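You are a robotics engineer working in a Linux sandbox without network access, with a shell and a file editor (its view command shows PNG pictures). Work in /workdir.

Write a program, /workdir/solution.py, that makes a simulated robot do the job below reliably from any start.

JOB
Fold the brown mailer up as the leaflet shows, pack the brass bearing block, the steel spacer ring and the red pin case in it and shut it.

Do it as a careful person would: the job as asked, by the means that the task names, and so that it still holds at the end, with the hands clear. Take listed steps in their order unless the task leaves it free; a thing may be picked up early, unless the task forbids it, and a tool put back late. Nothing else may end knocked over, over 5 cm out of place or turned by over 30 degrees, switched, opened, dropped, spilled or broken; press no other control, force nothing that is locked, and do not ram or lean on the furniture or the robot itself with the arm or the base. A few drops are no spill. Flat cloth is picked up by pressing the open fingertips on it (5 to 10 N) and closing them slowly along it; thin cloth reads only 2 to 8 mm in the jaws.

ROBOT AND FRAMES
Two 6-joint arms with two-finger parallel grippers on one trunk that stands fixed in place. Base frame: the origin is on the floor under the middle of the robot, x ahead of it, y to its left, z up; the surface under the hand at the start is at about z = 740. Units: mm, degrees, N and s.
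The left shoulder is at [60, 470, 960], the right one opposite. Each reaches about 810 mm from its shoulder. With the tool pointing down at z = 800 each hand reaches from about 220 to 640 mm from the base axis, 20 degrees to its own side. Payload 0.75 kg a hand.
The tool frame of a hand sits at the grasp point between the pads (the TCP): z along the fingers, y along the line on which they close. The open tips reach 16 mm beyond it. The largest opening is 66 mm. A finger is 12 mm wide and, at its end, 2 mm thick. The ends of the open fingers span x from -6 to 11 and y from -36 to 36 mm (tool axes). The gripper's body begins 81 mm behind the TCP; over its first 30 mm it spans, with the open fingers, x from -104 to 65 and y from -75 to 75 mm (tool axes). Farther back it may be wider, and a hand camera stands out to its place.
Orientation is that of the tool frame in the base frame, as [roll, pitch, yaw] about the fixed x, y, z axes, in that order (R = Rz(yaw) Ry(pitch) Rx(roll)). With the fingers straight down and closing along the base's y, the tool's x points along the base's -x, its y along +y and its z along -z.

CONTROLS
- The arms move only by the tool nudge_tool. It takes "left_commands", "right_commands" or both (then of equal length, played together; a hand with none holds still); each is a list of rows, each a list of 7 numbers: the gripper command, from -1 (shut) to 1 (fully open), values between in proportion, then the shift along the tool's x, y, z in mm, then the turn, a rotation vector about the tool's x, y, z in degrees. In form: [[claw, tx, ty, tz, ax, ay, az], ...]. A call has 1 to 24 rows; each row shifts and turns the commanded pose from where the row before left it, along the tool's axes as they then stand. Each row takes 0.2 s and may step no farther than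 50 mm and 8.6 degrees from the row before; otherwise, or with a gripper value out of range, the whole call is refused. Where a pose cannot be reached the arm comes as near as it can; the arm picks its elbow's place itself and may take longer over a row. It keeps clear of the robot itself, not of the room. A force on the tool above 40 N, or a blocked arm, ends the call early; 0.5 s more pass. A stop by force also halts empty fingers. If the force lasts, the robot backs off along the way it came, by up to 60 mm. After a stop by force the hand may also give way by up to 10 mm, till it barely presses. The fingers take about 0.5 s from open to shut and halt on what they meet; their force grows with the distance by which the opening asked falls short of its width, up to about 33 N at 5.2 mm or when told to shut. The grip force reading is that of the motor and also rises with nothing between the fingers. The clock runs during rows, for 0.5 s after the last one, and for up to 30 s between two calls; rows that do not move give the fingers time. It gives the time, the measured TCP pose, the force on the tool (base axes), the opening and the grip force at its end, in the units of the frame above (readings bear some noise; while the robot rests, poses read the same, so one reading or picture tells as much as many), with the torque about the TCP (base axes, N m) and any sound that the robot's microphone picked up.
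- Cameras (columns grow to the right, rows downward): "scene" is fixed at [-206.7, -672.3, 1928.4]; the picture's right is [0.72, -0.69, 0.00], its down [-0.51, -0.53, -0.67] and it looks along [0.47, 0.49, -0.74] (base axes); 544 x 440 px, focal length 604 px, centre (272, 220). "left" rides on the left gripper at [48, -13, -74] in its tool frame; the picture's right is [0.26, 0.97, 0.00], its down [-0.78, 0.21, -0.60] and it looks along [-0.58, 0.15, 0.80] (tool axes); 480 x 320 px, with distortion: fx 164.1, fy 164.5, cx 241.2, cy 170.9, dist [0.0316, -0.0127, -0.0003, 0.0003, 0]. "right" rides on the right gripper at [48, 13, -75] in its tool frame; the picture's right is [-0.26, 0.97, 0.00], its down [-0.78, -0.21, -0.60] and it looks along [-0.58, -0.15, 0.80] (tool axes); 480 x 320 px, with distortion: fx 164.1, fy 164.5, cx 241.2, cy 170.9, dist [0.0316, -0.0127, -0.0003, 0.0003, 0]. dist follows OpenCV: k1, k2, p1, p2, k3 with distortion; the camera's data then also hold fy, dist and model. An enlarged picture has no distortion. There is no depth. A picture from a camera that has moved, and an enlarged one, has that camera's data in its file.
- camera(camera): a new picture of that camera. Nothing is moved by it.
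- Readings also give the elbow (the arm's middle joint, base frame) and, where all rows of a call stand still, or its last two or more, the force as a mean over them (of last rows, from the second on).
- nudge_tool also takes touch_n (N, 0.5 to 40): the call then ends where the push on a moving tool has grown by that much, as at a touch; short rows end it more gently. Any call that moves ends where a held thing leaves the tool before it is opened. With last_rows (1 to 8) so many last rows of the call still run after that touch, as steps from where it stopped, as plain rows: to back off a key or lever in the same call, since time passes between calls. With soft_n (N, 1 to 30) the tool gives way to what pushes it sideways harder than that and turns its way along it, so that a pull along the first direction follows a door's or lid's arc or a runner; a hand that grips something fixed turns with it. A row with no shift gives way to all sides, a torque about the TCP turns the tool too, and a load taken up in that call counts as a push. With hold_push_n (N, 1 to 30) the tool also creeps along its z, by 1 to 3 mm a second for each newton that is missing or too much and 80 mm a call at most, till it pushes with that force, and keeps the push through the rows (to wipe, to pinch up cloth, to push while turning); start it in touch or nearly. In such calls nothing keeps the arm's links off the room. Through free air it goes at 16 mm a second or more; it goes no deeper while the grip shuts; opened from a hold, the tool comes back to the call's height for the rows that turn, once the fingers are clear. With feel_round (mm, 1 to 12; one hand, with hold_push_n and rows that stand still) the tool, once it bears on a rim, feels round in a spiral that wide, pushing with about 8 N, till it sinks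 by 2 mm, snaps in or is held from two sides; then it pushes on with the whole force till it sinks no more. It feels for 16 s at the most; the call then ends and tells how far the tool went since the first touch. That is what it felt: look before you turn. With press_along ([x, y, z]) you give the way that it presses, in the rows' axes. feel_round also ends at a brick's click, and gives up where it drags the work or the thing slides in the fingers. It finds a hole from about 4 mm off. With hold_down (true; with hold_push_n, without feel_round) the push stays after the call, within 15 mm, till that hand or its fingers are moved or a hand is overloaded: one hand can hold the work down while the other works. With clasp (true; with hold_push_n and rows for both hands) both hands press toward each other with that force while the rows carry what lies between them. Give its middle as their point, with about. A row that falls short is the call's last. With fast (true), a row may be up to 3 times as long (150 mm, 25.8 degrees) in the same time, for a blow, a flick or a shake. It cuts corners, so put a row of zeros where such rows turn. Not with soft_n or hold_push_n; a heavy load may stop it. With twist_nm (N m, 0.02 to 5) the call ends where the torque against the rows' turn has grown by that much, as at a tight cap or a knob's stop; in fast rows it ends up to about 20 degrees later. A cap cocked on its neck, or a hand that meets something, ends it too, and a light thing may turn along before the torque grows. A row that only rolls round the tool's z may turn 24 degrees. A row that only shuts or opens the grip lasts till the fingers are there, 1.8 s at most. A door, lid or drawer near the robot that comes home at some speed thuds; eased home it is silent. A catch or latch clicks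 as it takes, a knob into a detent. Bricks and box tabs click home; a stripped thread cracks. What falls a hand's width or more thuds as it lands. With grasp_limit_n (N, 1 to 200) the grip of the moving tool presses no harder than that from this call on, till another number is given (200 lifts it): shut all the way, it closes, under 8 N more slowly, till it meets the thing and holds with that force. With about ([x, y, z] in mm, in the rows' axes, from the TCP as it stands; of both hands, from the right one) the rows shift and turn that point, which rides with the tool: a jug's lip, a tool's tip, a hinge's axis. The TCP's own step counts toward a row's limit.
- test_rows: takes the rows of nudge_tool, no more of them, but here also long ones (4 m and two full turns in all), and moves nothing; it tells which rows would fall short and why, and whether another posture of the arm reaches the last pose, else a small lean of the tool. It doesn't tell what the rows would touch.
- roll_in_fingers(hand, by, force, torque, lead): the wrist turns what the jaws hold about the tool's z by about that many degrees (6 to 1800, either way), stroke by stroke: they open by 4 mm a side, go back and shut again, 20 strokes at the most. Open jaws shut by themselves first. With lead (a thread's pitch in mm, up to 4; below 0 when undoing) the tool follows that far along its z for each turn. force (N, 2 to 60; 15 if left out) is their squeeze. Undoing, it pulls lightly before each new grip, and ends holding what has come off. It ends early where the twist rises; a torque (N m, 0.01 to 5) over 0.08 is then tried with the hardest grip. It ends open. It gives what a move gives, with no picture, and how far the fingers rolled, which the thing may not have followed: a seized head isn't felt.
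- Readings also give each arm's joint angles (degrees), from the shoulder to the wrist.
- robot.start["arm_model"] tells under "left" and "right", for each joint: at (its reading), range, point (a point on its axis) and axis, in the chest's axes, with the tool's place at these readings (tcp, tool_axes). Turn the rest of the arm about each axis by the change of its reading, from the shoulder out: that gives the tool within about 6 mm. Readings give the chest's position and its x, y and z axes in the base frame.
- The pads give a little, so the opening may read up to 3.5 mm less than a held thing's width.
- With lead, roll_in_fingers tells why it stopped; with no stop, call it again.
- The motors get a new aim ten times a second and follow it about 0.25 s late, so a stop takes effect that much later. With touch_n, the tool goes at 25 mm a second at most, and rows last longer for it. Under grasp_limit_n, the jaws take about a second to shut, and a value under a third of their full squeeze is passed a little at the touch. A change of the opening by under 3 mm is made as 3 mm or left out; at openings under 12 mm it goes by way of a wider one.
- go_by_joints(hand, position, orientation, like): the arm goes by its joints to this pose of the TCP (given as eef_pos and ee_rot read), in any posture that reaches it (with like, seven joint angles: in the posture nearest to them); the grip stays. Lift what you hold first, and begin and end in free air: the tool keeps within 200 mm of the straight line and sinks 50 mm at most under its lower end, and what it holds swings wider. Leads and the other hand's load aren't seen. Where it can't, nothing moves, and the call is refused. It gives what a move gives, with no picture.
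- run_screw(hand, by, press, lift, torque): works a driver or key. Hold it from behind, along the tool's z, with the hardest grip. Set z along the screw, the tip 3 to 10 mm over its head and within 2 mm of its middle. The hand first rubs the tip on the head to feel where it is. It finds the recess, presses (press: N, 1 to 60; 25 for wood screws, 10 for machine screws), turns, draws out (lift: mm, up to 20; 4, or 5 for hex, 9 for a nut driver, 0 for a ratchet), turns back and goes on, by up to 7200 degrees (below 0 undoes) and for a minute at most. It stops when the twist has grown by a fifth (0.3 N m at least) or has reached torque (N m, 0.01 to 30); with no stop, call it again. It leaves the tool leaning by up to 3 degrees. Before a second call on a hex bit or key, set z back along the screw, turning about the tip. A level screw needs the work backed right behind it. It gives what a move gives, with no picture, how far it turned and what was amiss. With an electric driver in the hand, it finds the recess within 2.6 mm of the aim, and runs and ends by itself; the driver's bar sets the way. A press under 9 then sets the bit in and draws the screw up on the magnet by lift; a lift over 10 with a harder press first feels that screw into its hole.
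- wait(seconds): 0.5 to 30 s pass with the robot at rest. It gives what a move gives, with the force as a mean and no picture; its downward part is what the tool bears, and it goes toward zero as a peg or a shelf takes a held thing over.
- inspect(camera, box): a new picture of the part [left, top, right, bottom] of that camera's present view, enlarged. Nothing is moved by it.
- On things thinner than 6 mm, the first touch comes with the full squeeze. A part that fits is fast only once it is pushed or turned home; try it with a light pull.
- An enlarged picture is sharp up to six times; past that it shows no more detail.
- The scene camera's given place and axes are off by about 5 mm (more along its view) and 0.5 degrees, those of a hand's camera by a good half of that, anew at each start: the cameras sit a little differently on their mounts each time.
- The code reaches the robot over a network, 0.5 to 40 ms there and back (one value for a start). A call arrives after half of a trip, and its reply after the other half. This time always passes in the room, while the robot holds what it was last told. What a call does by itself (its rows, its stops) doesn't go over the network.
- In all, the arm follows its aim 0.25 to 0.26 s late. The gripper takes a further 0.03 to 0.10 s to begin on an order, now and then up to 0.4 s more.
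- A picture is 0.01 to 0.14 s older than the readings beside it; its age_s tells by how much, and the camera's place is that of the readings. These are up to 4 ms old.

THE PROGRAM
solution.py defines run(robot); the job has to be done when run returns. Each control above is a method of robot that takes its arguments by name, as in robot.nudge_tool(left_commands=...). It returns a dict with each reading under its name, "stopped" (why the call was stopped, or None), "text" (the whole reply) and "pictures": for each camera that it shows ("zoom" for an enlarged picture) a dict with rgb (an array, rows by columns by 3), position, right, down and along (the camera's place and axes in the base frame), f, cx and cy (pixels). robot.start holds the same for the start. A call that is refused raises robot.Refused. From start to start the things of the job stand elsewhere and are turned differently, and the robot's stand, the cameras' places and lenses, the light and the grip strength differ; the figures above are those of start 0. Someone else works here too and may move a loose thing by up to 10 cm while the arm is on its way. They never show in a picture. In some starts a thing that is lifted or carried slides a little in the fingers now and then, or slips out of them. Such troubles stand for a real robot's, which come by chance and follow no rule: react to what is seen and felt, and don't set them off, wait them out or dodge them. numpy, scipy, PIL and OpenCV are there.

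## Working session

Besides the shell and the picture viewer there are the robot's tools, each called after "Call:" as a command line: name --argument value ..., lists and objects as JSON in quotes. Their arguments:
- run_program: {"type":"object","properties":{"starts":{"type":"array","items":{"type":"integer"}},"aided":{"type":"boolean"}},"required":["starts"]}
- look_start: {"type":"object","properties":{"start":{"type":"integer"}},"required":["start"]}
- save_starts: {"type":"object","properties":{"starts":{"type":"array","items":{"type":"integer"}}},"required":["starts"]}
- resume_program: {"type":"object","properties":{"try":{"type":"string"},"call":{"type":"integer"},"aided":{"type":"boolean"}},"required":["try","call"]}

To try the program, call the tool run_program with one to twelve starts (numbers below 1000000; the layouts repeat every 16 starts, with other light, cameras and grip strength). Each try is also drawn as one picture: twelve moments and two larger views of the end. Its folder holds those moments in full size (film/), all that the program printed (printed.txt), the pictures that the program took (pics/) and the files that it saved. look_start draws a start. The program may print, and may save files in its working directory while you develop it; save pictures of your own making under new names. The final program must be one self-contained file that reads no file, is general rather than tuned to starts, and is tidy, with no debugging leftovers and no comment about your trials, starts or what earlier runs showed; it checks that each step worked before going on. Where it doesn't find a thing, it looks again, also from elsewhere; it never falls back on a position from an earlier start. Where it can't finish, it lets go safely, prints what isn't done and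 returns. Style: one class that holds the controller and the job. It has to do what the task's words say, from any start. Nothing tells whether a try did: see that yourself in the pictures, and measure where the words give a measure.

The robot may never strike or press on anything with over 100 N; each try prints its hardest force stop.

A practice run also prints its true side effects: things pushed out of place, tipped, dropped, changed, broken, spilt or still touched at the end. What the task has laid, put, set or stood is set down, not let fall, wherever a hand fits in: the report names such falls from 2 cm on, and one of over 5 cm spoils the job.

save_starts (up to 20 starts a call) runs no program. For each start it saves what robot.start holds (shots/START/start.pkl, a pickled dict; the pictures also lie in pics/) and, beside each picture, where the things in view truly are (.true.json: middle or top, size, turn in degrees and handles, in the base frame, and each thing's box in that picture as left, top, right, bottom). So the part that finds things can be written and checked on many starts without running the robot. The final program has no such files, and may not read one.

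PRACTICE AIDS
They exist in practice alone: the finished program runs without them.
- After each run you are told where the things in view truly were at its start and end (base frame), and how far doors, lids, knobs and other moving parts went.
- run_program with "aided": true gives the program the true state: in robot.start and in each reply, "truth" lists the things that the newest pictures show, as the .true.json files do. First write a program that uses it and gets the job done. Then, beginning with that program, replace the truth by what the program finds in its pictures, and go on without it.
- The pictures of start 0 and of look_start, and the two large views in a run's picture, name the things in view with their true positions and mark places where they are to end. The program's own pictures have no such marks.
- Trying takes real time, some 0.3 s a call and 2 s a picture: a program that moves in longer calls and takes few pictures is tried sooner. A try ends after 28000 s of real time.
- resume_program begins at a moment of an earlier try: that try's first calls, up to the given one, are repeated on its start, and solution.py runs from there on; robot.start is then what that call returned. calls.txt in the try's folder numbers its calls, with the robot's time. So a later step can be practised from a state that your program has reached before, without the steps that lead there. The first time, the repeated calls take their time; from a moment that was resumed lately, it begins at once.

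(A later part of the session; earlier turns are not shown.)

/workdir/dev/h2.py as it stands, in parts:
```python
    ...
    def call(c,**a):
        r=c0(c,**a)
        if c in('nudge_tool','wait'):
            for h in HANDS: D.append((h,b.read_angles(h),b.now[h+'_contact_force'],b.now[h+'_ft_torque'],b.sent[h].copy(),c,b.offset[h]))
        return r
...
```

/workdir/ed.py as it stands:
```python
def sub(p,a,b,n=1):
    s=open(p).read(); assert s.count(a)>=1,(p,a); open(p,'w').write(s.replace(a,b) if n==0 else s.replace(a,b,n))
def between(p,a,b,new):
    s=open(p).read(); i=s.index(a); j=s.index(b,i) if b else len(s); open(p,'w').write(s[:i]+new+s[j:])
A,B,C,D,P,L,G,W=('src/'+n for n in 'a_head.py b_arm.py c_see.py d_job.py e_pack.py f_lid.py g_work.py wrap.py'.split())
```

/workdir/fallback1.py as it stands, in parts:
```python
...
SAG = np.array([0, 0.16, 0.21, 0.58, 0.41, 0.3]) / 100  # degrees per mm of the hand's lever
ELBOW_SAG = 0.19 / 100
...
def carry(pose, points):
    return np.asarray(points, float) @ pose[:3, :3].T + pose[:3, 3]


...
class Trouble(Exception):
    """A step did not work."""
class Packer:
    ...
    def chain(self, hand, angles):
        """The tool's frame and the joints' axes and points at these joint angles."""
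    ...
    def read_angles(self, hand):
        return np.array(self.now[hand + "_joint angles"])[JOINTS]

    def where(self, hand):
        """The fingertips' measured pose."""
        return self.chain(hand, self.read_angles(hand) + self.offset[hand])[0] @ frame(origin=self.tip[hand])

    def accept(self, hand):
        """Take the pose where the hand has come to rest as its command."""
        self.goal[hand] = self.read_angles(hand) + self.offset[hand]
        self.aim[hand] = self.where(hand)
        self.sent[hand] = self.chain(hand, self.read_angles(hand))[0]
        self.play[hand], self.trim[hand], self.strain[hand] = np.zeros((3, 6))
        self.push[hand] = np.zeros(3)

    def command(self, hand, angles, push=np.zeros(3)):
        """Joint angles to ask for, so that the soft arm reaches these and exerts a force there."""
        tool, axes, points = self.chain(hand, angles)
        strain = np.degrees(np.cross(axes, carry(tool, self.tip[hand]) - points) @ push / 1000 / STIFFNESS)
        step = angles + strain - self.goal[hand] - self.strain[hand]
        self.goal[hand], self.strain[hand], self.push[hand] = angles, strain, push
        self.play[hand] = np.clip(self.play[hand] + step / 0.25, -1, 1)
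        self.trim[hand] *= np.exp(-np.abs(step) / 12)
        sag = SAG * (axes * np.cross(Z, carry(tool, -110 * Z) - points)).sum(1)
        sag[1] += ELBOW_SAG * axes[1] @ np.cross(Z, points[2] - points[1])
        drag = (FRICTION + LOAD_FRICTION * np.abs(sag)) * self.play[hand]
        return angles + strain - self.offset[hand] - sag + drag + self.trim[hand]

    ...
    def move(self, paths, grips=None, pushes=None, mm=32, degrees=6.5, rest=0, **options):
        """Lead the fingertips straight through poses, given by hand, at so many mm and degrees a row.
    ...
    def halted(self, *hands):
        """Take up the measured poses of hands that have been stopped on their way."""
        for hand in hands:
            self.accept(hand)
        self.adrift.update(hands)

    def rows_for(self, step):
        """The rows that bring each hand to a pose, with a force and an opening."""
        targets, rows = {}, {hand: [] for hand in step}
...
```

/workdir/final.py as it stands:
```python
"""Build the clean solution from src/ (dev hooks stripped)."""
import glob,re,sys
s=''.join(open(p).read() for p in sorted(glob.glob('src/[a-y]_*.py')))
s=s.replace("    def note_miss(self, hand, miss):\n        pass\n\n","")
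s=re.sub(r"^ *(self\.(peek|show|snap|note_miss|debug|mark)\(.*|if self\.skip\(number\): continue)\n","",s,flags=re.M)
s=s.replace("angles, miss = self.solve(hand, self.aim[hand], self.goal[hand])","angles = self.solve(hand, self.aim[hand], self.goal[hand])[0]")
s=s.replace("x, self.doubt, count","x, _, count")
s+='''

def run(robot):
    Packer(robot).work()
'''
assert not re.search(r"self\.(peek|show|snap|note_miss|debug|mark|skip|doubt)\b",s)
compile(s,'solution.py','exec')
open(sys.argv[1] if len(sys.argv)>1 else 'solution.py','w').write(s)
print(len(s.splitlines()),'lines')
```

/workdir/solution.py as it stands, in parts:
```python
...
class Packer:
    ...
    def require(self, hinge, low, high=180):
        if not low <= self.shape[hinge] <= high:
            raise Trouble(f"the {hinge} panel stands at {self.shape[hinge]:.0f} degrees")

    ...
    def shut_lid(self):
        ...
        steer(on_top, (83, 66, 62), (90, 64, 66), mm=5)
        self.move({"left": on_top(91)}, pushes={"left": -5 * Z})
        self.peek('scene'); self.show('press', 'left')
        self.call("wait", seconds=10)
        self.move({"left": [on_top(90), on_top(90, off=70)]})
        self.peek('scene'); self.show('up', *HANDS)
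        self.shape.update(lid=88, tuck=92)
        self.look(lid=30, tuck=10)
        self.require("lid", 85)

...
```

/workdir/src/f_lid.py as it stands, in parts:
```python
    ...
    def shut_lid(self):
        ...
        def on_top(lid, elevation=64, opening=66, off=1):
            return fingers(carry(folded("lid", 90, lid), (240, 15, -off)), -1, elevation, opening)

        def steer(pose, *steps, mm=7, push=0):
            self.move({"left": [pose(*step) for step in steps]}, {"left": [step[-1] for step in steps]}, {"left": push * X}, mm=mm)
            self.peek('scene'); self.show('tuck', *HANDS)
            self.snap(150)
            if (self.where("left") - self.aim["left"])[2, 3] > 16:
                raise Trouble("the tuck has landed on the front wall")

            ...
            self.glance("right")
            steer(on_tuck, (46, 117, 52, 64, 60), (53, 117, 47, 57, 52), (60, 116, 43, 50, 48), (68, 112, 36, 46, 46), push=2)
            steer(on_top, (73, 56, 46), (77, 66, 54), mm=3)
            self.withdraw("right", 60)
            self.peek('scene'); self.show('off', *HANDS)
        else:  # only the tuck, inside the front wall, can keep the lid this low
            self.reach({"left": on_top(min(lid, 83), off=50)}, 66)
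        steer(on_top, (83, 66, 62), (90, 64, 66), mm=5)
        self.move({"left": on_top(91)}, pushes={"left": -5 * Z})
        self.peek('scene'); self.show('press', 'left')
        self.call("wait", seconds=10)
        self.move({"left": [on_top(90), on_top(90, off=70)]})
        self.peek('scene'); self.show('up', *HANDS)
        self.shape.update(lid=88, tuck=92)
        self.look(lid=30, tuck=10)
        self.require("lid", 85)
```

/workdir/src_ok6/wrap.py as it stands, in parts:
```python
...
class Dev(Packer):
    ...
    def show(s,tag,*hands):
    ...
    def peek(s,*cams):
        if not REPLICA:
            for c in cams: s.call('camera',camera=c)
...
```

```bash
cd /workdir && cp -r src src_ok7 && cat > /tmp/e1.py <<'EOF'
from ed import *
sub(B,'''        sag = SAG * (axes * np.cross(Z, carry(tool, -110 * Z) - points)).sum(1)
        sag[1] += ELBOW_SAG * axes[1] @ np.cross(Z, points[2] - points[1])
        drag =''','''        sag = self.sag(hand, angles)
        drag =''')
sub(B,'''    def command(self, hand, angles, push''','''    def sag(self, hand, angles):
        """How far the joints give under the arm's own weight."""
        tool, axes, points = self.chain(hand, angles)
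        sag = SAG * (axes * np.cross(Z, carry(tool, -110 * Z) - points)).sum(1)
        sag[1] += ELBOW_SAG * axes[1] @ np.cross(Z, points[2] - points[1])
        return sag

    def command(self, hand, angles, push''')
sub(B,'''        for hand in hands:
            self.accept(hand)
        self.adrift.update(hands)
''','''        for hand in hands:
            self.accept(hand)
            angles, unsupported = self.read_angles(hand), np.clip(1 - self.now[hand + "_contact_force"][2] / 12, 0, 1)
            self.sent[hand] = self.chain(hand, angles - unsupported * self.sag(hand, angles))[0]
        self.adrift.update(hands)
''')
sub(L,'''        self.move({"left": on_top(91)}, pushes={"left": -5 * Z})
        self.peek('scene'); self.show('press', 'left')
        self.call("wait", seconds=10)
''','''        for force in (6, 9):
            self.move({"left": on_top(91)}, pushes={"left": -force * Z})
            self.peek('scene'); self.show('press', 'left')
            if height() < -1:
                break
        if height() > 1.5:
            raise Trouble("the lid does not go home")
        self.call("wait", seconds=10)
''')
sub(L,'''            if (self.where("left") - self.aim["left"])[2, 3] > 16:''','''            if height() > 16:''')
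sub(L,'''        def steer(pose''','''        def height():
            """Of the fingers over their aim."""
            return (self.where("left") - self.aim["left"])[2, 3]

        def steer(pose''')
EOF
PYTHONPATH=. python3 /tmp/e1.py && grep -n "press" runs/063_*/log.txt | cut -c1-200; grep -h "STOPPED" runs/06[0-6]*/log.txt runs/059*/log.txt | cut -c1-90 | sort | uniq -c | sort -rn | head
```

```text
runs/063_start100/log.txt:121:606 press     l[-63 18 58] e[0.5 3. -2.8] f[-1 6 7] g66 box(-0,5,0) lid91 tk89
runs/063_start103/log.txt:121:621 press     l[-61 17 56] e[2.7 1.9 -4.7] f[1 0 7] g66 box(3,-1,-1) lid91 tk89
runs/063_start109/log.txt:121:621 press     l[-60 18 58] e[3.3 3.2 -3.3] f[2 3 8] g66 box(0,-1,-0) lid91 tk89
runs/063_start111/log.txt:127:637 press     l[-63 16 57] e[0.3 1.1 -4. ] f[3 -1 7] g66 box(3,-1,-0) lid91 tk89
runs/063_start19/log.txt:123:637 press     l[-61 18 58] e[2.7 3. -2.7] f[2 -1 8] g64 box(-0,4,-0) lid91 tk89
runs/063_start7/log.txt:120:603 press     l[-61 17 56] e[2.2 1.8 -5.5] f[1 3 6] g66 box(4,-0,-1) lid91 tk89
      1 STOPPED stopped in row 5 (right hand): the held thing left the tool; the commanded pose is
      1 STOPPED stopped in row 4 (right hand): the force on the tool passed its limit at 40 N (the
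      1 STOPPED stopped in row 2 (left hand): the force on the tool changed by as much as was aske
      1 STOPPED stopped in row 10 (right hand): the held thing left the tool; the commanded pose i
      1 STOPPED stopped in row 1 (right hand): the held thing left the tool; the commanded pose is
      1 STOPPED stopped in row 1 (left hand): the held thing left the tool; the commanded pose is 
```

```bash
cd /workdir && ls runs | tail -30; cat runs/062_start103/printed.txt; tail -25 runs/062_start103/calls.txt | cut -c1-220
```

```text
059_start27
059_start30
059_start36
059_start44
059_start47
059_start5
059_start7
060_start7
061_start7
062_start100
062_start101
062_start102
062_start103
062_start104
062_start105
062_start106
062_start107
062_start108
062_start109
062_start110
062_start111
063_start100
063_start103
063_start109
063_start111
063_start19
063_start7
064_start7
065_start7
066_start7
The mailer is folded, packed and shut.
528 851.5 s nudge_tool
529 855.3 s nudge_tool
530 857.0 s nudge_tool
531 857.7 s nudge_tool
532 858.7 s nudge_tool
533 859.6 s nudge_tool
534 864.2 s nudge_tool
535 864.3 s inspect
536 864.3 s camera
537 866.5 s nudge_tool
538 868.0 s nudge_tool
539 870.6 s nudge_tool
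540 872.1 s nudge_tool
541 873.8 s nudge_tool
542 874.8 s nudge_tool
543 885.3 s wait
544 886.8 s nudge_tool
545 888.9 s nudge_tool
546 890.4 s go_by_joints
547 892.2 s go_by_joints
548 893.7 s nudge_tool
549 894.5 s nudge_tool
550 894.5 s inspect
551 894.5 s camera
552 894.6 s camera
```

```bash
cd /workdir && cat > /tmp/e1.py <<'EOF'
from ed import *
sub(L,'self.require("lid", 85)','self.require("lid", 83)')
EOF
PYTHONPATH=. python3 /tmp/e1.py && python3 final.py && python3 -c "import solution" && (python3 -m pyflakes solution.py 2>/dev/null || true)
```

```text
1490 lines
```

Call:
run_program --starts '[200,201,202,203,204,205,206,207,208,209,210,211]'

```text
start 200: the program ran to its end; ended at 905 s after 559 calls; force stops 0; side effects: none; picture: runs/067_start200/film.png
truly, at the start (base frame, mm): brown mailer middle [288.0, 120.0, 741.0], turned -124.0 degrees; brass bearing block middle [440.0, -244.0, 748.0], turned -80.0 degrees; brown mailer inside top [292.0, 117.0, 743.0], turned -124.0 degrees; steel spacer ring middle [519.0, 308.0, 748.0], turned -100.0 degrees; red pin case middle [529.0, 464.0, 749.0], turned -14.0 degrees; brown mailer left inner wall middle [414.0, 305.0, 741.0], turned to 0.0 degrees (shut 90.0, open 0.0); brown mailer right back ear middle [296.0, -49.0, 741.0], turned to 0.0 degrees (shut 90.0, open 0.0); brown mailer back wall middle [374.0, 62.0, 741.0], turned to -0.0 degrees (shut 90.0, open 0.0); brown mailer right lid wing middle [388.0, -99.0, 741.0], turned to 0.0 degrees (shut 90.0, open 0.0); brown mailer left wall top middle [392.0, 272.0, 741.0], turned to 0.0 degrees (shut 90.0, open 0.0); brown mailer lid middle [457.0, 5.0, 741.0], turned to -0.0 degrees (shut 90.0, open 0.0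); brown mailer right outer wall middle [207.0, 0.0, 741.0], turned to -0.0 degrees (shut 90.0, open 0.0); brown mailer left outer wall middle [370.0, 240.0, 741.0], turned to 0.0 degrees (shut 90.0, open 0.0); brown mailer left front ear middle [280.0, 288.0, 741.0], turned to -0.0 degrees (shut 90.0, open 0.0); brown mailer right wall top middle [184.0, -33.0, 741.0], turned to 0.0 degrees (shut 90.0, open 0.0); brown mailer right inner wall middle [162.0, -66.0, 741.0], turned to 0.0 degrees (shut 90.0, open 0.0)
truly, at the end (base frame, mm): brown mailer right wall top middle [451.0, -111.0, 815.0], turned to 87.1 degrees (shut 90.0, open 0.0); brown mailer left wall top middle [469.0, 99.0, 814.0], turned to 93.2 degrees (shut 90.0, open 0.0); brown mailer right outer wall middle [450.0, -114.0, 778.0], turned to 89.6 degrees (shut 90.0, open 0.0); brown mailer right lid wing middle [452.0, -103.0, 785.0], turned to 89.2 degrees (shut 90.0, open 0.0); brown mailer right inner wall middle [451.0, -107.0, 779.0], turned to 92.3 degrees (shut 90.0, open 0.0); brown mailer left outer wall middle [469.0, 102.0, 778.0], turned to 89.6 degrees (shut 90.0, open 0.0); brown mailer left lid wing middle [468.0, 91.0, 785.0], turned to 89.2 degrees (shut 90.0, open 0.0); brown mailer left inner wall middle [468.0, 95.0, 778.0], turned to 86.3 degrees (shut 90.0, open 0.0); brown mailer lid middle [460.0, -6.0, 812.0], turned to 91.0 degrees (shut 90.0, open 0.0); brown mailer back wall middle [525.0, -11.0, 778.0], turned to 91.0 degrees (shut 90.0, open 0.0); brown mailer front wall middle [393.0, 0.0, 778.0], turned to 89.3 degrees (shut 90.0, open 0.0); brown mailer tuck flap middle [396.0, 0.0, 777.0], turned to 88.7 degrees (shut 90.0, open 0.0); leaflet middle [747.0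, 67.0, 873.0], turned -92.0 degrees
truly, parts that move: brown mailer left inner wall turns from 90 (shut) to 0 (open) degrees: 0 at the start, 0 to 111.2 on the way, 86.3 at the end; brown mailer right back ear turns from 90 (shut) to 0 (open) degrees: 0 at the start, -1 to 137.1 on the way, 89.6 at the end; brown mailer back wall turns from 90 (shut) to 0 (open) degrees: -0 at the start, -0 to 139.8 on the way, 91 at the end; brown mailer right lid wing turns from 90 (shut) to 0 (open) degrees: 0 at the start, -0.7 to 112.3 on the way, 89.2 at the end; brown mailer left wall top turns from 90 (shut) to 0 (open) degrees: 0 at the start, 0 to 97.8 on the way, 93.2 at the end; brown mailer lid turns from 90 (shut) to 0 (open) degrees: -0 at the start, -2.3 to 91 on the way, 91 at the end; brown mailer right outer wall turns from 90 (shut) to 0 (open) degrees: -0 at the start, -0 to 90.4 on the way, 89.6 at the end; brown mailer left outer wall turns from 90 (shut) to 0 (open) degrees: 0 at the start, -0.1 to 90.5 on the way, 89.6 at the end
The mailer is folded, packed and shut.

start 201: the program ran to its end; ended at 949 s after 584 calls; force stops 0; side effects: none; picture: runs/067_start201/film.png
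truly, at the start (base frame, mm): brown mailer middle [239.0, 14.0, 741.0], turned -99.0 degrees; brass bearing block middle [422.0, -299.0, 748.0], turned -86.0 degrees; brown mailer inside top [243.0, 14.0, 743.0], turned -99.0 degrees; steel spacer ring middle [438.0, 245.0, 748.0], turned 109.0 degrees; red pin case middle [574.0, 275.0, 749.0], turned 143.0 degrees; brown mailer left back ear middle [360.0, 132.0, 741.0], turned to 0.0 degrees (shut 90.0, open 0.0); brown mailer left wall top middle [267.0, 197.0, 741.0], turned to 0.0 degrees (shut 90.0, open 0.0); brown mailer left inner wall middle [273.0, 236.0, 741.0], turned to 0.0 degrees (shut 90.0, open 0.0); brown mailer left outer wall middle [261.0, 157.0, 741.0], turned to 0.0 degrees (shut 90.0, open 0.0); brown mailer right outer wall middle [218.0, -129.0, 741.0], turned to -0.0 degrees (shut 90.0, open 0.0); brown mailer right back ear middle [320.0, -135.0, 741.0], turned to 0.0 degrees (shut 90.0, open 0.0); brown mailer left lid wing middle [461.0, 107.0, 741.0], turned to 0.0 degrees (shut 90.0, open 0.0); brown mailer right wall top middle [212.0, -169.0, 741.0], turned to 0.0 degrees (shut 90.0, open 0.0); brown mailer back wall middle [341.0, -1.0, 741.0], turned to -0.0 degrees (shut 90.0, open 0.0); brown mailer right inner wall middle [206.0, -208.0, 741.0], turned to 0.0 degrees (shut 90.0, open 0.0); brown mailer right lid wing middle [424.0, -140.0, 741.0], turned to 0.0 degrees (shut 90.0, open 0.0)
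truly, at the end (base frame, mm): brown mailer left wall top middle [449.0, 107.0, 815.0], turned to 90.1 degrees (shut 90.0, open 0.0); brown mailer right wall top middle [450.0, -103.0, 814.0], turned to 93.6 degrees (shut 90.0, open 0.0); brown mailer left outer wall middle [449.0, 110.0, 778.0], turned to 89.6 degrees (shut 90.0, open 0.0); brown mailer left lid wing middle [449.0, 99.0, 785.0], turned to 89.2 degrees (shut 90.0, open 0.0); brown mailer right outer wall middle [450.0, -107.0, 778.0], turned to 89.6 degrees (shut 90.0, open 0.0); brown mailer left inner wall middle [449.0, 103.0, 778.0], turned to 89.4 degrees (shut 90.0, open 0.0); brown mailer right lid wing middle [450.0, -96.0, 785.0], turned to 89.2 degrees (shut 90.0, open 0.0); brown mailer right inner wall middle [450.0, -100.0, 778.0], turned to 85.8 degrees (shut 90.0, open 0.0); brown mailer lid middle [449.0, 2.0, 812.0], turned to 91.0 degrees (shut 90.0, open 0.0); brown mailer tuck flap middle [385.0, 1.0, 777.0], turned to 88.7 degrees (shut 90.0, open 0.0); brown mailer front wall middle [382.0, 1.0, 778.0], turned to 89.3 degrees (shut 90.0, open 0.0); brown mailer back wall middle [515.0, 2.0, 778.0], turned to 91.0 degrees (shut 90.0, open 0.0); leaflet middle [751.0, 94.0, 873.0], turned -91.0 degrees
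truly, parts that move: brown mailer left back ear turns from 90 (shut) to 0 (open) degrees: 0 at the start, -8.4 to 125.4 on the way, 89.6 at the end; brown mailer left wall top turns from 90 (shut) to 0 (open) degrees: 0 at the start, 0 to 97.8 on the way, 90.1 at the end; brown mailer left inner wall turns from 90 (shut) to 0 (open) degrees: 0 at the start, 0 to 112.4 on the way, 89.4 at the end; brown mailer left outer wall turns from 90 (shut) to 0 (open) degrees: 0 at the start, 0 to 90.4 on the way, 89.6 at the end; brown mailer right outer wall turns from 90 (shut) to 0 (open) degrees: -0 at the start, -0 to 90.4 on the way, 89.6 at the end; brown mailer right back ear turns from 90 (shut) to 0 (open) degrees: 0 at the start, -1 to 133.1 on the way, 89.6 at the end; brown mailer left lid wing turns from 90 (shut) to 0 (open) degrees: 0 at the start, 0 to 116 on the way, 89.2 at the end; brown mailer right wall top turns from 90 (shut) to 0 (open) degrees: 0 at the start, 0 to 98.4 on the way, 93.6 at the end
The mailer is folded, packed and shut.

start 202: the program ran to its end; ended at 976 s after 599 calls; force stops 0; side effects: none; picture: runs/067_start202/film.png
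truly, at the start (base frame, mm): brown mailer middle [310.0, 34.0, 741.0], turned -126.0 degrees; brass bearing block middle [580.0, -323.0, 748.0], turned 9.0 degrees; brown mailer inside top [313.0, 32.0, 743.0], turned -126.0 degrees; steel spacer ring middle [387.0, 333.0, 748.0], turned 88.0 degrees; red pin case middle [594.0, 329.0, 749.0], turned -83.0 degrees; brown mailer right back ear middle [314.0, -135.0, 741.0], turned to 0.0 degrees (shut 90.0, open 0.0); brown mailer back wall middle [393.0, -26.0, 741.0], turned to -0.0 degrees (shut 90.0, open 0.0); brown mailer right lid wing middle [404.0, -187.0, 741.0], turned to 0.0 degrees (shut 90.0, open 0.0); brown mailer right outer wall middle [225.0, -84.0, 741.0], turned to -0.0 degrees (shut 90.0, open 0.0); brown mailer lid middle [476.0, -85.0, 741.0], turned to -0.0 degrees (shut 90.0, open 0.0); brown mailer right wall top middle [202.0, -116.0, 741.0], turned to 0.0 degrees (shut 90.0, open 0.0); brown mailer left wall top middle [417.0, 184.0, 741.0], turned to 0.0 degrees (shut 90.0, open 0.0); brown mailer left outer wall middle [394.0, 152.0, 741.0], turned to 0.0 degrees (shut 90.0, open 0.0); brown mailer left front ear middle [306.0, 203.0, 741.0], turned to -0.0 degrees (shut 90.0, open 0.0); brown mailer left inner wall middle [440.0, 216.0, 741.0], turned to 0.0 degrees (shut 90.0, open 0.0); brown mailer right inner wall middle [179.0, -148.0, 741.0], turned to 0.0 degrees (shut 90.0, open 0.0)
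truly, at the end (base frame, mm): brown mailer right wall top middle [462.0, -97.0, 815.0], turned to 81.9 degrees (shut 90.0, open 0.0); brown mailer left wall top middle [462.0, 113.0, 814.0], turned to 93.0 degrees (shut 90.0, open 0.0); brown mailer left outer wall middle [462.0, 117.0, 778.0], turned to 89.6 degrees (shut 90.0, open 0.0); brown mailer right outer wall middle [462.0, -100.0, 778.0], turned to 89.7 degrees (shut 90.0, open 0.0); brown mailer left lid wing middle [463.0, 106.0, 785.0], turned to 89.2 degrees (shut 90.0, open 0.0); brown mailer right lid wing middle [462.0, -89.0, 785.0], turned to 89.2 degrees (shut 90.0, open 0.0); brown mailer right inner wall middle [462.0, -93.0, 779.0], turned to 97.5 degrees (shut 90.0, open 0.0); brown mailer left inner wall middle [462.0, 110.0, 778.0], turned to 86.5 degrees (shut 90.0, open 0.0); brown mailer lid middle [462.0, 8.0, 812.0], turned to 91.0 degrees (shut 90.0, open 0.0); brown mailer front wall middle [395.0, 8.0, 778.0], turned to 89.3 degrees (shut 90.0, open 0.0); brown mailer tuck flap middle [398.0, 8.0, 777.0], turned to 88.7 degrees (shut 90.0, open 0.0); brown mailer back wall middle [528.0, 8.0, 778.0], turned to 91.0 degrees (shut 90.0, open 0.0); leaflet middle [800.0, -37.0, 873.0], turned -91.0 degrees
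truly, parts that move: brown mailer right back ear turns from 90 (shut) to 0 (open) degrees: 0 at the start, -1.1 to 137.8 on the way, 89.6 at the end; brown mailer back wall turns from 90 (shut) to 0 (open) degrees: -0 at the start, -0 to 139.9 on the way, 91 at the end; brown mailer right lid wing turns from 90 (shut) to 0 (open) degrees: 0 at the start, 0 to 117.2 on the way, 89.2 at the end; brown mailer right outer wall turns from 90 (shut) to 0 (open) degrees: -0 at the start, -0.1 to 90.4 on the way, 89.7 at the end; brown mailer lid turns from 90 (shut) to 0 (open) degrees: -0 at the start, -1.9 to 91 on the way, 91 at the end; brown mailer right wall top turns from 90 (shut) to 0 (open) degrees: 0 at the start, 0 to 97.9 on the way, 81.9 at the end; brown mailer left wall top turns from 90 (shut) to 0 (open) degrees: 0 at the start, 0 to 98.1 on the way, 93 at the end; brown mailer left outer wall turns from 90 (shut) to 0 (open) degrees: 0 at the start, 0 to 90.4 on the way, 89.6 at the end
The mailer is folded, packed and shut.

start 203: the program ran to its end; ended at 910 s after 573 calls; force stops 0; side effects: none; picture: runs/067_start203/film.png
truly, at the start (base frame, mm): brown mailer middle [305.0, 45.0, 741.0], turned -92.0 degrees; brass bearing block middle [540.0, -294.0, 748.0], turned -170.0 degrees; brown mailer inside top [309.0, 45.0, 743.0], turned -92.0 degrees; steel spacer ring middle [427.0, 271.0, 748.0], turned 80.0 degrees; red pin case middle [559.0, 289.0, 749.0], turned 139.0 degrees; brown mailer right outer wall middle [300.0, -99.0, 741.0], turned to -0.0 degrees (shut 90.0, open 0.0); brown mailer right wall top middle [299.0, -139.0, 741.0], turned to 0.0 degrees (shut 90.0, open 0.0); brown mailer right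 back ear middle [402.0, -93.0, 741.0], turned to 0.0 degrees (shut 90.0, open 0.0); brown mailer right inner wall middle [298.0, -179.0, 741.0], turned to 0.0 degrees (shut 90.0, open 0.0); brown mailer left outer wall middle [310.0, 190.0, 741.0], turned to 0.0 degrees (shut 90.0, open 0.0); brown mailer left back ear middle [411.0, 177.0, 741.0], turned to 0.0 degrees (shut 90.0, open 0.0); brown mailer left wall top middle [311.0, 230.0, 741.0], turned to 0.0 degrees (shut 90.0, open 0.0); brown mailer left inner wall middle [313.0, 269.0, 741.0], turned to 0.0 degrees (shut 90.0, open 0.0); brown mailer right front ear middle [199.0, -86.0, 741.0], turned to -0.0 degrees (shut 90.0, open 0.0); brown mailer back wall middle [408.0, 42.0, 741.0], turned to -0.0 degrees (shut 90.0, open 0.0); brown mailer right lid wing middle [506.0, -86.0, 741.0], turned to 0.0 degrees (shut 90.0, open 0.0)
truly, at the end (base frame, mm): brown mailer left wall top middle [434.0, 107.0, 815.0], turned to 85.4 degrees (shut 90.0, open 0.0); brown mailer right wall top middle [446.0, -104.0, 815.0], turned to 86.5 degrees (shut 90.0, open 0.0); brown mailer left outer wall middle [434.0, 110.0, 778.0], turned to 89.6 degrees (shut 90.0, open 0.0); brown mailer left lid wing middle [435.0, 99.0, 785.0], turned to 89.2 degrees (shut 90.0, open 0.0); brown mailer left inner wall middle [435.0, 103.0, 779.0], turned to 94.0 degrees (shut 90.0, open 0.0); brown mailer right outer wall middle [446.0, -107.0, 778.0], turned to 89.6 degrees (shut 90.0, open 0.0); brown mailer right lid wing middle [446.0, -96.0, 785.0], turned to 89.2 degrees (shut 90.0, open 0.0); brown mailer right inner wall middle [446.0, -100.0, 779.0], turned to 93.0 degrees (shut 90.0, open 0.0); brown mailer lid middle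 [440.0, 2.0, 812.0], turned to 91.0 degrees (shut 90.0, open 0.0); brown mailer back wall middle [506.0, 5.0, 778.0], turned to 91.0 degrees (shut 90.0, open 0.0); brown mailer tuck flap middle [376.0, -2.0, 777.0], turned to 88.7 degrees (shut 90.0, open 0.0); brown mailer front wall middle [373.0, -2.0, 778.0], turned to 89.3 degrees (shut 90.0, open 0.0); leaflet middle [802.0, -54.0, 873.0], turned -90.0 degrees
truly, parts that move: brown mailer right outer wall turns from 90 (shut) to 0 (open) degrees: -0 at the start, -0.1 to 90.4 on the way, 89.6 at the end; brown mailer right wall top turns from 90 (shut) to 0 (open) degrees: 0 at the start, 0 to 97.6 on the way, 86.5 at the end; brown mailer right back ear turns from 90 (shut) to 0 (open) degrees: 0 at the start, -1.1 to 132.6 on the way, 89.6 at the end; brown mailer right inner wall turns from 90 (shut) to 0 (open) degrees: 0 at the start, 0 to 111.4 on the way, 93 at the end; brown mailer left outer wall turns from 90 (shut) to 0 (open) degrees: 0 at the start, 0 to 90.4 on the way, 89.6 at the end; brown mailer left back ear turns from 90 (shut) to 0 (open) degrees: 0 at the start, -8.9 to 133 on the way, 89.6 at the end; brown mailer left wall top turns from 90 (shut) to 0 (open) degrees: 0 at the start, -0.2 to 98.4 on the way, 85.4 at the end; brown mailer left inner wall turns from 90 (shut) to 0 (open) degrees: 0 at the start, -0.3 to 110.7 on the way, 94 at the end
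The mailer is folded, packed and shut.

start 204: the program ran to its end; ended at 949 s after 594 calls; force stops 0; side effects: none; picture: runs/067_start204/film.png
truly, at the start (base frame, mm): brown mailer middle [288.0, 14.0, 741.0], turned -64.0 degrees; brass bearing block middle [637.0, -364.0, 748.0], turned 38.0 degrees; brown mailer inside top [292.0, 16.0, 743.0], turned -64.0 degrees; steel spacer ring middle [700.0, 220.0, 748.0], turned 75.0 degrees; red pin case middle [548.0, 296.0, 749.0], turned 180.0 degrees; brown mailer left lid wing middle [419.0, 216.0, 741.0], turned to 0.0 degrees (shut 90.0, open 0.0); brown mailer left back ear middle [321.0, 180.0, 741.0], turned to 0.0 degrees (shut 90.0, open 0.0); brown mailer right outer wall middle [351.0, -116.0, 741.0], turned to -0.0 degrees (shut 90.0, open 0.0); brown mailer right wall top middle [368.0, -152.0, 741.0], turned to 0.0 degrees (shut 90.0, open 0.0); brown mailer right front ear middle [255.0, -151.0, 741.0], turned to -0.0 degrees (shut 90.0, open 0.0); brown mailer right inner wall middle [385.0, -188.0, 741.0], turned to 0.0 degrees (shut 90.0, open 0.0); brown mailer back wall middle [381.0, 59.0, 741.0], turned to -0.0 degrees (shut 90.0, open 0.0); brown mailer lid middle [473.0, 103.0, 741.0], turned to -0.0 degrees (shut 90.0, open 0.0); brown mailer right back ear middle [439.0, -63.0, 741.0], turned to 0.0 degrees (shut 90.0, open 0.0); brown mailer left outer wall middle [225.0, 145.0, 741.0], turned to 0.0 degrees (shut 90.0, open 0.0); brown mailer left wall top middle [208.0, 181.0, 741.0], turned to 0.0 degrees (shut 90.0, open 0.0)
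truly, at the end (base frame, mm): brown mailer left wall top middle [452.0, 105.0, 815.0], turned to 87.4 degrees (shut 90.0, open 0.0); brown mailer right wall top middle [455.0, -105.0, 815.0], turned to 84.3 degrees (shut 90.0, open 0.0); brown mailer left outer wall middle [452.0, 108.0, 778.0], turned to 89.6 degrees (shut 90.0, open 0.0); brown mailer left lid wing middle [452.0, 97.0, 785.0], turned to 89.2 degrees (shut 90.0, open 0.0); brown mailer left inner wall middle [452.0, 101.0, 779.0], turned to 92.1 degrees (shut 90.0, open 0.0); brown mailer right outer wall middle [455.0, -109.0, 778.0], turned to 89.7 degrees (shut 90.0, open 0.0); brown mailer right lid wing middle [455.0, -97.0, 785.0], turned to 89.2 degrees (shut 90.0, open 0.0); brown mailer right inner wall middle [455.0, -101.0, 779.0], turned to 95.2 degrees (shut 90.0, open 0.0); brown mailer lid middle [453.0, 0.0, 812.0], turned to 91.0 degrees (shut 90.0, open 0.0); brown mailer back wall middle [519.0, 1.0, 778.0], turned to 91.0 degrees (shut 90.0, open 0.0); brown mailer tuck flap middle [389.0, -1.0, 777.0], turned to 88.7 degrees (shut 90.0, open 0.0); brown mailer front wall middle [386.0, -1.0, 778.0], turned to 89.3 degrees (shut 90.0, open 0.0); leaflet middle [800.0, -67.0, 873.0], turned -91.0 degrees
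truly, parts that move: brown mailer left lid wing turns from 90 (shut) to 0 (open) degrees: 0 at the start, 0 to 115.9 on the way, 89.2 at the end; brown mailer left back ear turns from 90 (shut) to 0 (open) degrees: 0 at the start, -8 to 135.3 on the way, 89.6 at the end; brown mailer right outer wall turns from 90 (shut) to 0 (open) degrees: -0 at the start, -0 to 90.4 on the way, 89.7 at the end; brown mailer right wall top turns from 90 (shut) to 0 (open) degrees: 0 at the start, -0.1 to 98.1 on the way, 84.3 at the end; brown mailer right front ear turns from 90 (shut) to 0 (open) degrees: -0 at the start, -18.4 to 136.4 on the way, 89.6 at the end; brown mailer right inner wall turns from 90 (shut) to 0 (open) degrees: 0 at the start, -0.1 to 112.5 on the way, 95.2 at the end; brown mailer back wall turns from 90 (shut) to 0 (open) degrees: -0 at the start, -0 to 139.9 on the way, 91 at the end; brown mailer lid turns from 90 (shut) to 0 (open) degrees: -0 at the start, -2.4 to 91 on the way, 91 at the end
The mailer is folded, packed and shut.

start 205: the program ran to its end; ended at 963 s after 610 calls; force stops 0; side effects: none; picture: runs/067_start205/film.png
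truly, at the start (base frame, mm): brown mailer middle [296.0, 87.0, 741.0], turned -106.0 degrees; brass bearing block middle [647.0, -284.0, 748.0], turned 22.0 degrees; brown mailer inside top [300.0, 86.0, 743.0], turned -106.0 degrees; steel spacer ring middle [267.0, 323.0, 748.0], turned -50.0 degrees; red pin case middle [517.0, 284.0, 749.0], turned 82.0 degrees; brown mailer right outer wall middle [257.0, -52.0, 741.0], turned to -0.0 degrees (shut 90.0, open 0.0); brown mailer right wall top middle [247.0, -91.0, 741.0], turned to 0.0 degrees (shut 90.0, open 0.0); brown mailer right back ear middle [358.0, -70.0, 741.0], turned to 0.0 degrees (shut 90.0, open 0.0); brown mailer left inner wall middle [357.0, 303.0, 741.0], turned to 0.0 degrees (shut 90.0, open 0.0); brown mailer right inner wall middle [236.0, -128.0, 741.0], turned to 0.0 degrees (shut 90.0, open 0.0); brown mailer right front ear middle [162.0, -15.0, 741.0], turned to -0.0 degrees (shut 90.0, open 0.0); brown mailer left wall top middle [346.0, 266.0, 741.0], turned to 0.0 degrees (shut 90.0, open 0.0); brown mailer back wall middle [396.0, 60.0, 741.0], turned to -0.0 degrees (shut 90.0, open 0.0); brown mailer front wall middle [197.0, 115.0, 741.0], turned to 0.0 degrees (shut 90.0, open 0.0); brown mailer left outer wall middle [335.0, 227.0, 741.0], turned to 0.0 degrees (shut 90.0, open 0.0); brown mailer right lid wing middle [461.0, -88.0, 741.0], turned to 0.0 degrees (shut 90.0, open 0.0)
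truly, at the end (base frame, mm): brown mailer left wall top middle [445.0, 112.0, 815.0], turned to 86.7 degrees (shut 90.0, open 0.0); brown mailer right wall top middle [446.0, -99.0, 815.0], turned to 86.9 degrees (shut 90.0, open 0.0); brown mailer left outer wall middle [445.0, 115.0, 778.0], turned to 89.6 degrees (shut 90.0, open 0.0); brown mailer right outer wall middle [446.0, -102.0, 778.0], turned to 89.6 degrees (shut 90.0, open 0.0); brown mailer left lid wing middle [446.0, 104.0, 785.0], turned to 89.2 degrees (shut 90.0, open 0.0); brown mailer left inner wall middle [445.0, 108.0, 779.0], turned to 92.8 degrees (shut 90.0, open 0.0); brown mailer right lid wing middle [447.0, -91.0, 785.0], turned to 89.2 degrees (shut 90.0, open 0.0); brown mailer right inner wall middle [446.0, -95.0, 779.0], turned to 92.5 degrees (shut 90.0, open 0.0); brown mailer lid middle [446.0, 7.0, 812.0], turned to 91.0 degrees (shut 90.0, open 0.0); brown mailer back wall middle [512.0, 7.0, 778.0], turned to 91.0 degrees (shut 90.0, open 0.0); brown mailer tuck flap middle [382.0, 6.0, 777.0], turned to 88.7 degrees (shut 90.0, open 0.0); brown mailer front wall middle [379.0, 6.0, 778.0], turned to 89.3 degrees (shut 90.0, open 0.0); leaflet middle [750.0, 43.0, 873.0], turned -91.0 degrees
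truly, parts that move: brown mailer right outer wall turns from 90 (shut) to 0 (open) degrees: -0 at the start, -0 to 90.4 on the way, 89.6 at the end; brown mailer right wall top turns from 90 (shut) to 0 (open) degrees: 0 at the start, 0 to 99.2 on the way, 86.9 at the end; brown mailer right back ear turns from 90 (shut) to 0 (open) degrees: 0 at the start, -1 to 133.2 on the way, 89.6 at the end; brown mailer left inner wall turns from 90 (shut) to 0 (open) degrees: 0 at the start, -0.2 to 111.2 on the way, 92.8 at the end; brown mailer right inner wall turns from 90 (shut) to 0 (open) degrees: 0 at the start, 0 to 110.3 on the way, 92.5 at the end; brown mailer right front ear turns from 90 (shut) to 0 (open) degrees: -0 at the start, -17.6 to 143.4 on the way, 89.6 at the end; brown mailer left wall top turns from 90 (shut) to 0 (open) degrees: 0 at the start, -0.2 to 98.2 on the way, 86.7 at the end; brown mailer back wall turns from 90 (shut) to 0 (open) degrees: -0 at the start, -0 to 139.6 on the way, 91 at the end
Could not set the red pin case aside: a move was stopped: stopped in row 6 (left hand): the held thing left the tool; the commanded pose is now the measured one
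The mailer is folded, packed and shut.

start 206: the program ran to its end; ended at 928 s after 574 calls; force stops 0; side effects: none; picture: runs/067_start206/film.png
truly, at the start (base frame, mm): brown mailer middle [320.0, -9.0, 741.0], turned -92.0 degrees; brass bearing block middle [547.0, -320.0, 748.0], turned 101.0 degrees; brown mailer inside top [324.0, -9.0, 743.0], turned -92.0 degrees; steel spacer ring middle [512.0, 187.0, 748.0], turned -93.0 degrees; red pin case middle [531.0, 311.0, 749.0], turned 82.0 degrees; brown mailer left wall top middle [326.0, 176.0, 741.0], turned to 0.0 degrees (shut 90.0, open 0.0); brown mailer left inner wall middle [327.0, 215.0, 741.0], turned to 0.0 degrees (shut 90.0, open 0.0); brown mailer left outer wall middle [325.0, 136.0, 741.0], turned to 0.0 degrees (shut 90.0, open 0.0); brown mailer left back ear middle [426.0, 123.0, 741.0], turned to 0.0 degrees (shut 90.0, open 0.0); brown mailer left front ear middle [223.0, 129.0, 741.0], turned to -0.0 degrees (shut 90.0, open 0.0); brown mailer left lid wing middle [529.0, 109.0, 741.0], turned to 0.0 degrees (shut 90.0, open 0.0); brown mailer back wall middle [423.0, -12.0, 741.0], turned to -0.0 degrees (shut 90.0, open 0.0); brown mailer right outer wall middle [316.0, -154.0, 741.0], turned to -0.0 degrees (shut 90.0, open 0.0); brown mailer front wall middle [218.0, -6.0, 741.0], turned to 0.0 degrees (shut 90.0, open 0.0); brown mailer right front ear middle [215.0, -141.0, 741.0], turned to -0.0 degrees (shut 90.0, open 0.0); brown mailer right wall top middle [315.0, -194.0, 741.0], turned to 0.0 degrees (shut 90.0, open 0.0)
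truly, at the end (base frame, mm): brown mailer left wall top middle [450.0, 108.0, 815.0], turned to 87.2 degrees (shut 90.0, open 0.0); brown mailer right wall top middle [440.0, -103.0, 815.0], turned to 86.8 degrees (shut 90.0, open 0.0); brown mailer left outer wall middle [450.0, 111.0, 778.0], turned to 89.6 degrees (shut 90.0, open 0.0); brown mailer right outer wall middle [440.0, -106.0, 778.0], turned to 89.6 degrees (shut 90.0, open 0.0); brown mailer left lid wing middle [450.0, 100.0, 785.0], turned to 89.2 degrees (shut 90.0, open 0.0); brown mailer right lid wing middle [441.0, -95.0, 785.0], turned to 89.2 degrees (shut 90.0, open 0.0); brown mailer left inner wall middle [449.0, 104.0, 779.0], turned to 92.2 degrees (shut 90.0, open 0.0); brown mailer right inner wall middle [440.0, -99.0, 779.0], turned to 92.7 degrees (shut 90.0, open 0.0); brown mailer lid middle [445.0, 2.0, 812.0], turned to 91.0 degrees (shut 90.0, open 0.0); brown mailer back wall middle [511.0, -1.0, 778.0], turned to 91.0 degrees (shut 90.0, open 0.0); brown mailer front wall middle [378.0, 6.0, 778.0], turned to 89.3 degrees (shut 90.0, open 0.0); brown mailer tuck flap middle [381.0, 5.0, 777.0], turned to 88.7 degrees (shut 90.0, open 0.0); leaflet middle [802.0, -64.0, 873.0], turned -91.0 degrees
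truly, parts that move: brown mailer left wall top turns from 90 (shut) to 0 (open) degrees: 0 at the start, 0 to 98.2 on the way, 87.2 at the end; brown mailer left inner wall turns from 90 (shut) to 0 (open) degrees: 0 at the start, 0 to 112.3 on the way, 92.2 at the end; brown mailer left outer wall turns from 90 (shut) to 0 (open) degrees: 0 at the start, 0 to 90.4 on the way, 89.6 at the end; brown mailer left back ear turns from 90 (shut) to 0 (open) degrees: 0 at the start, -7.3 to 132.8 on the way, 89.6 at the end; brown mailer left front ear turns from 90 (shut) to 0 (open) degrees: -0 at the start, -15.3 to 136.9 on the way, 89.6 at the end; brown mailer left lid wing turns from 90 (shut) to 0 (open) degrees: 0 at the start, 0 to 113.2 on the way, 89.2 at the end; brown mailer back wall turns from 90 (shut) to 0 (open) degrees: -0 at the start, -0 to 139.5 on the way, 91 at the end; brown mailer right outer wall turns from 90 (shut) to 0 (open) degrees: -0 at the start, -0 to 90.4 on the way, 89.6 at the end
The mailer is folded, packed and shut.

start 207: the program ran to its end; ended at 927 s after 580 calls; force stops 0; side effects: none; picture: runs/067_start207/film.png
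truly, at the start (base frame, mm): brown mailer middle [274.0, 1.0, 741.0], turned -114.0 degrees; brass bearing block middle [569.0, -214.0, 748.0], turned -145.0 degrees; brown mailer inside top [278.0, -1.0, 743.0], turned -114.0 degrees; steel spacer ring middle [520.0, 371.0, 748.0], turned -120.0 degrees; red pin case middle [541.0, 213.0, 749.0], turned -148.0 degrees; brown mailer left inner wall middle [366.0, 205.0, 741.0], turned to 0.0 degrees (shut 90.0, open 0.0); brown mailer left wall top middle [350.0, 170.0, 741.0], turned to 0.0 degrees (shut 90.0, open 0.0); brown mailer left outer wall middle [334.0, 133.0, 741.0], turned to 0.0 degrees (shut 90.0, open 0.0); brown mailer right back ear middle [312.0, -164.0, 741.0], turned to 0.0 degrees (shut 90.0, open 0.0); brown mailer back wall middle [369.0, -41.0, 741.0], turned to -0.0 degrees (shut 90.0, open 0.0); brown mailer right lid wing middle [411.0, -197.0, 741.0], turned to 0.0 degrees (shut 90.0, open 0.0); brown mailer left back ear middle [423.0, 82.0, 741.0], turned to 0.0 degrees (shut 90.0, open 0.0); brown mailer right outer wall middle [215.0, -131.0, 741.0], turned to -0.0 degrees (shut 90.0, open 0.0); brown mailer left front ear middle [237.0, 166.0, 741.0], turned to -0.0 degrees (shut 90.0, open 0.0); brown mailer lid middle [461.0, -83.0, 741.0], turned to -0.0 degrees (shut 90.0, open 0.0); brown mailer right wall top middle [199.0, -168.0, 741.0], turned to 0.0 degrees (shut 90.0, open 0.0)
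truly, at the end (base frame, mm): brown mailer left wall top middle [455.0, 105.0, 815.0], turned to 83.3 degrees (shut 90.0, open 0.0); brown mailer right wall top middle [460.0, -105.0, 814.0], turned to 93.7 degrees (shut 90.0, open 0.0); brown mailer left outer wall middle [455.0, 109.0, 778.0], turned to 89.7 degrees (shut 90.0, open 0.0); brown mailer left lid wing middle [456.0, 98.0, 785.0], turned to 89.2 degrees (shut 90.0, open 0.0); brown mailer left inner wall middle [456.0, 102.0, 779.0], turned to 96.1 degrees (shut 90.0, open 0.0); brown mailer right outer wall middle [461.0, -108.0, 778.0], turned to 89.6 degrees (shut 90.0, open 0.0); brown mailer right inner wall middle [460.0, -101.0, 778.0], turned to 85.7 degrees (shut 90.0, open 0.0); brown mailer lid middle [458.0, 0.0, 812.0], turned to 91.0 degrees (shut 90.0, open 0.0); brown mailer back wall middle [524.0, 2.0, 778.0], turned to 91.0 degrees (shut 90.0, open 0.0); brown mailer tuck flap middle [394.0, -1.0, 777.0], turned to 88.7 degrees (shut 90.0, open 0.0); brown mailer front wall middle [391.0, -1.0, 778.0], turned to 89.3 degrees (shut 90.0, open 0.0); leaflet middle [748.0, 61.0, 873.0], turned -92.0 degrees
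truly, parts that move: brown mailer left inner wall turns from 90 (shut) to 0 (open) degrees: 0 at the start, 0 to 109.9 on the way, 96.1 at the end; brown mailer left wall top turns from 90 (shut) to 0 (open) degrees: 0 at the start, 0 to 94.8 on the way, 83.3 at the end; brown mailer left outer wall turns from 90 (shut) to 0 (open) degrees: 0 at the start, 0 to 90.5 on the way, 89.7 at the end; brown mailer right back ear turns from 90 (shut) to 0 (open) degrees: 0 at the start, -1.1 to 133.4 on the way, 89.6 at the end; brown mailer back wall turns from 90 (shut) to 0 (open) degrees: -0 at the start, -0 to 140.9 on the way, 91 at the end; brown mailer right lid wing turns from 90 (shut) to 0 (open) degrees: 0 at the start, -0.9 to 114.7 on the way, 89.2 at the end; brown mailer left back ear turns from 90 (shut) to 0 (open) degrees: 0 at the start, -10.1 to 123.7 on the way, 89.6 at the end; brown mailer right outer wall turns from 90 (shut) to 0 (open) degrees: -0 at the start, -0 to 90.4 on the way, 89.6 at the end
The mailer is folded, packed and shut.

start 208: the program ran to its end; ended at 978 s after 608 calls; force stops 0; side effects: none; picture: runs/067_start208/film.png
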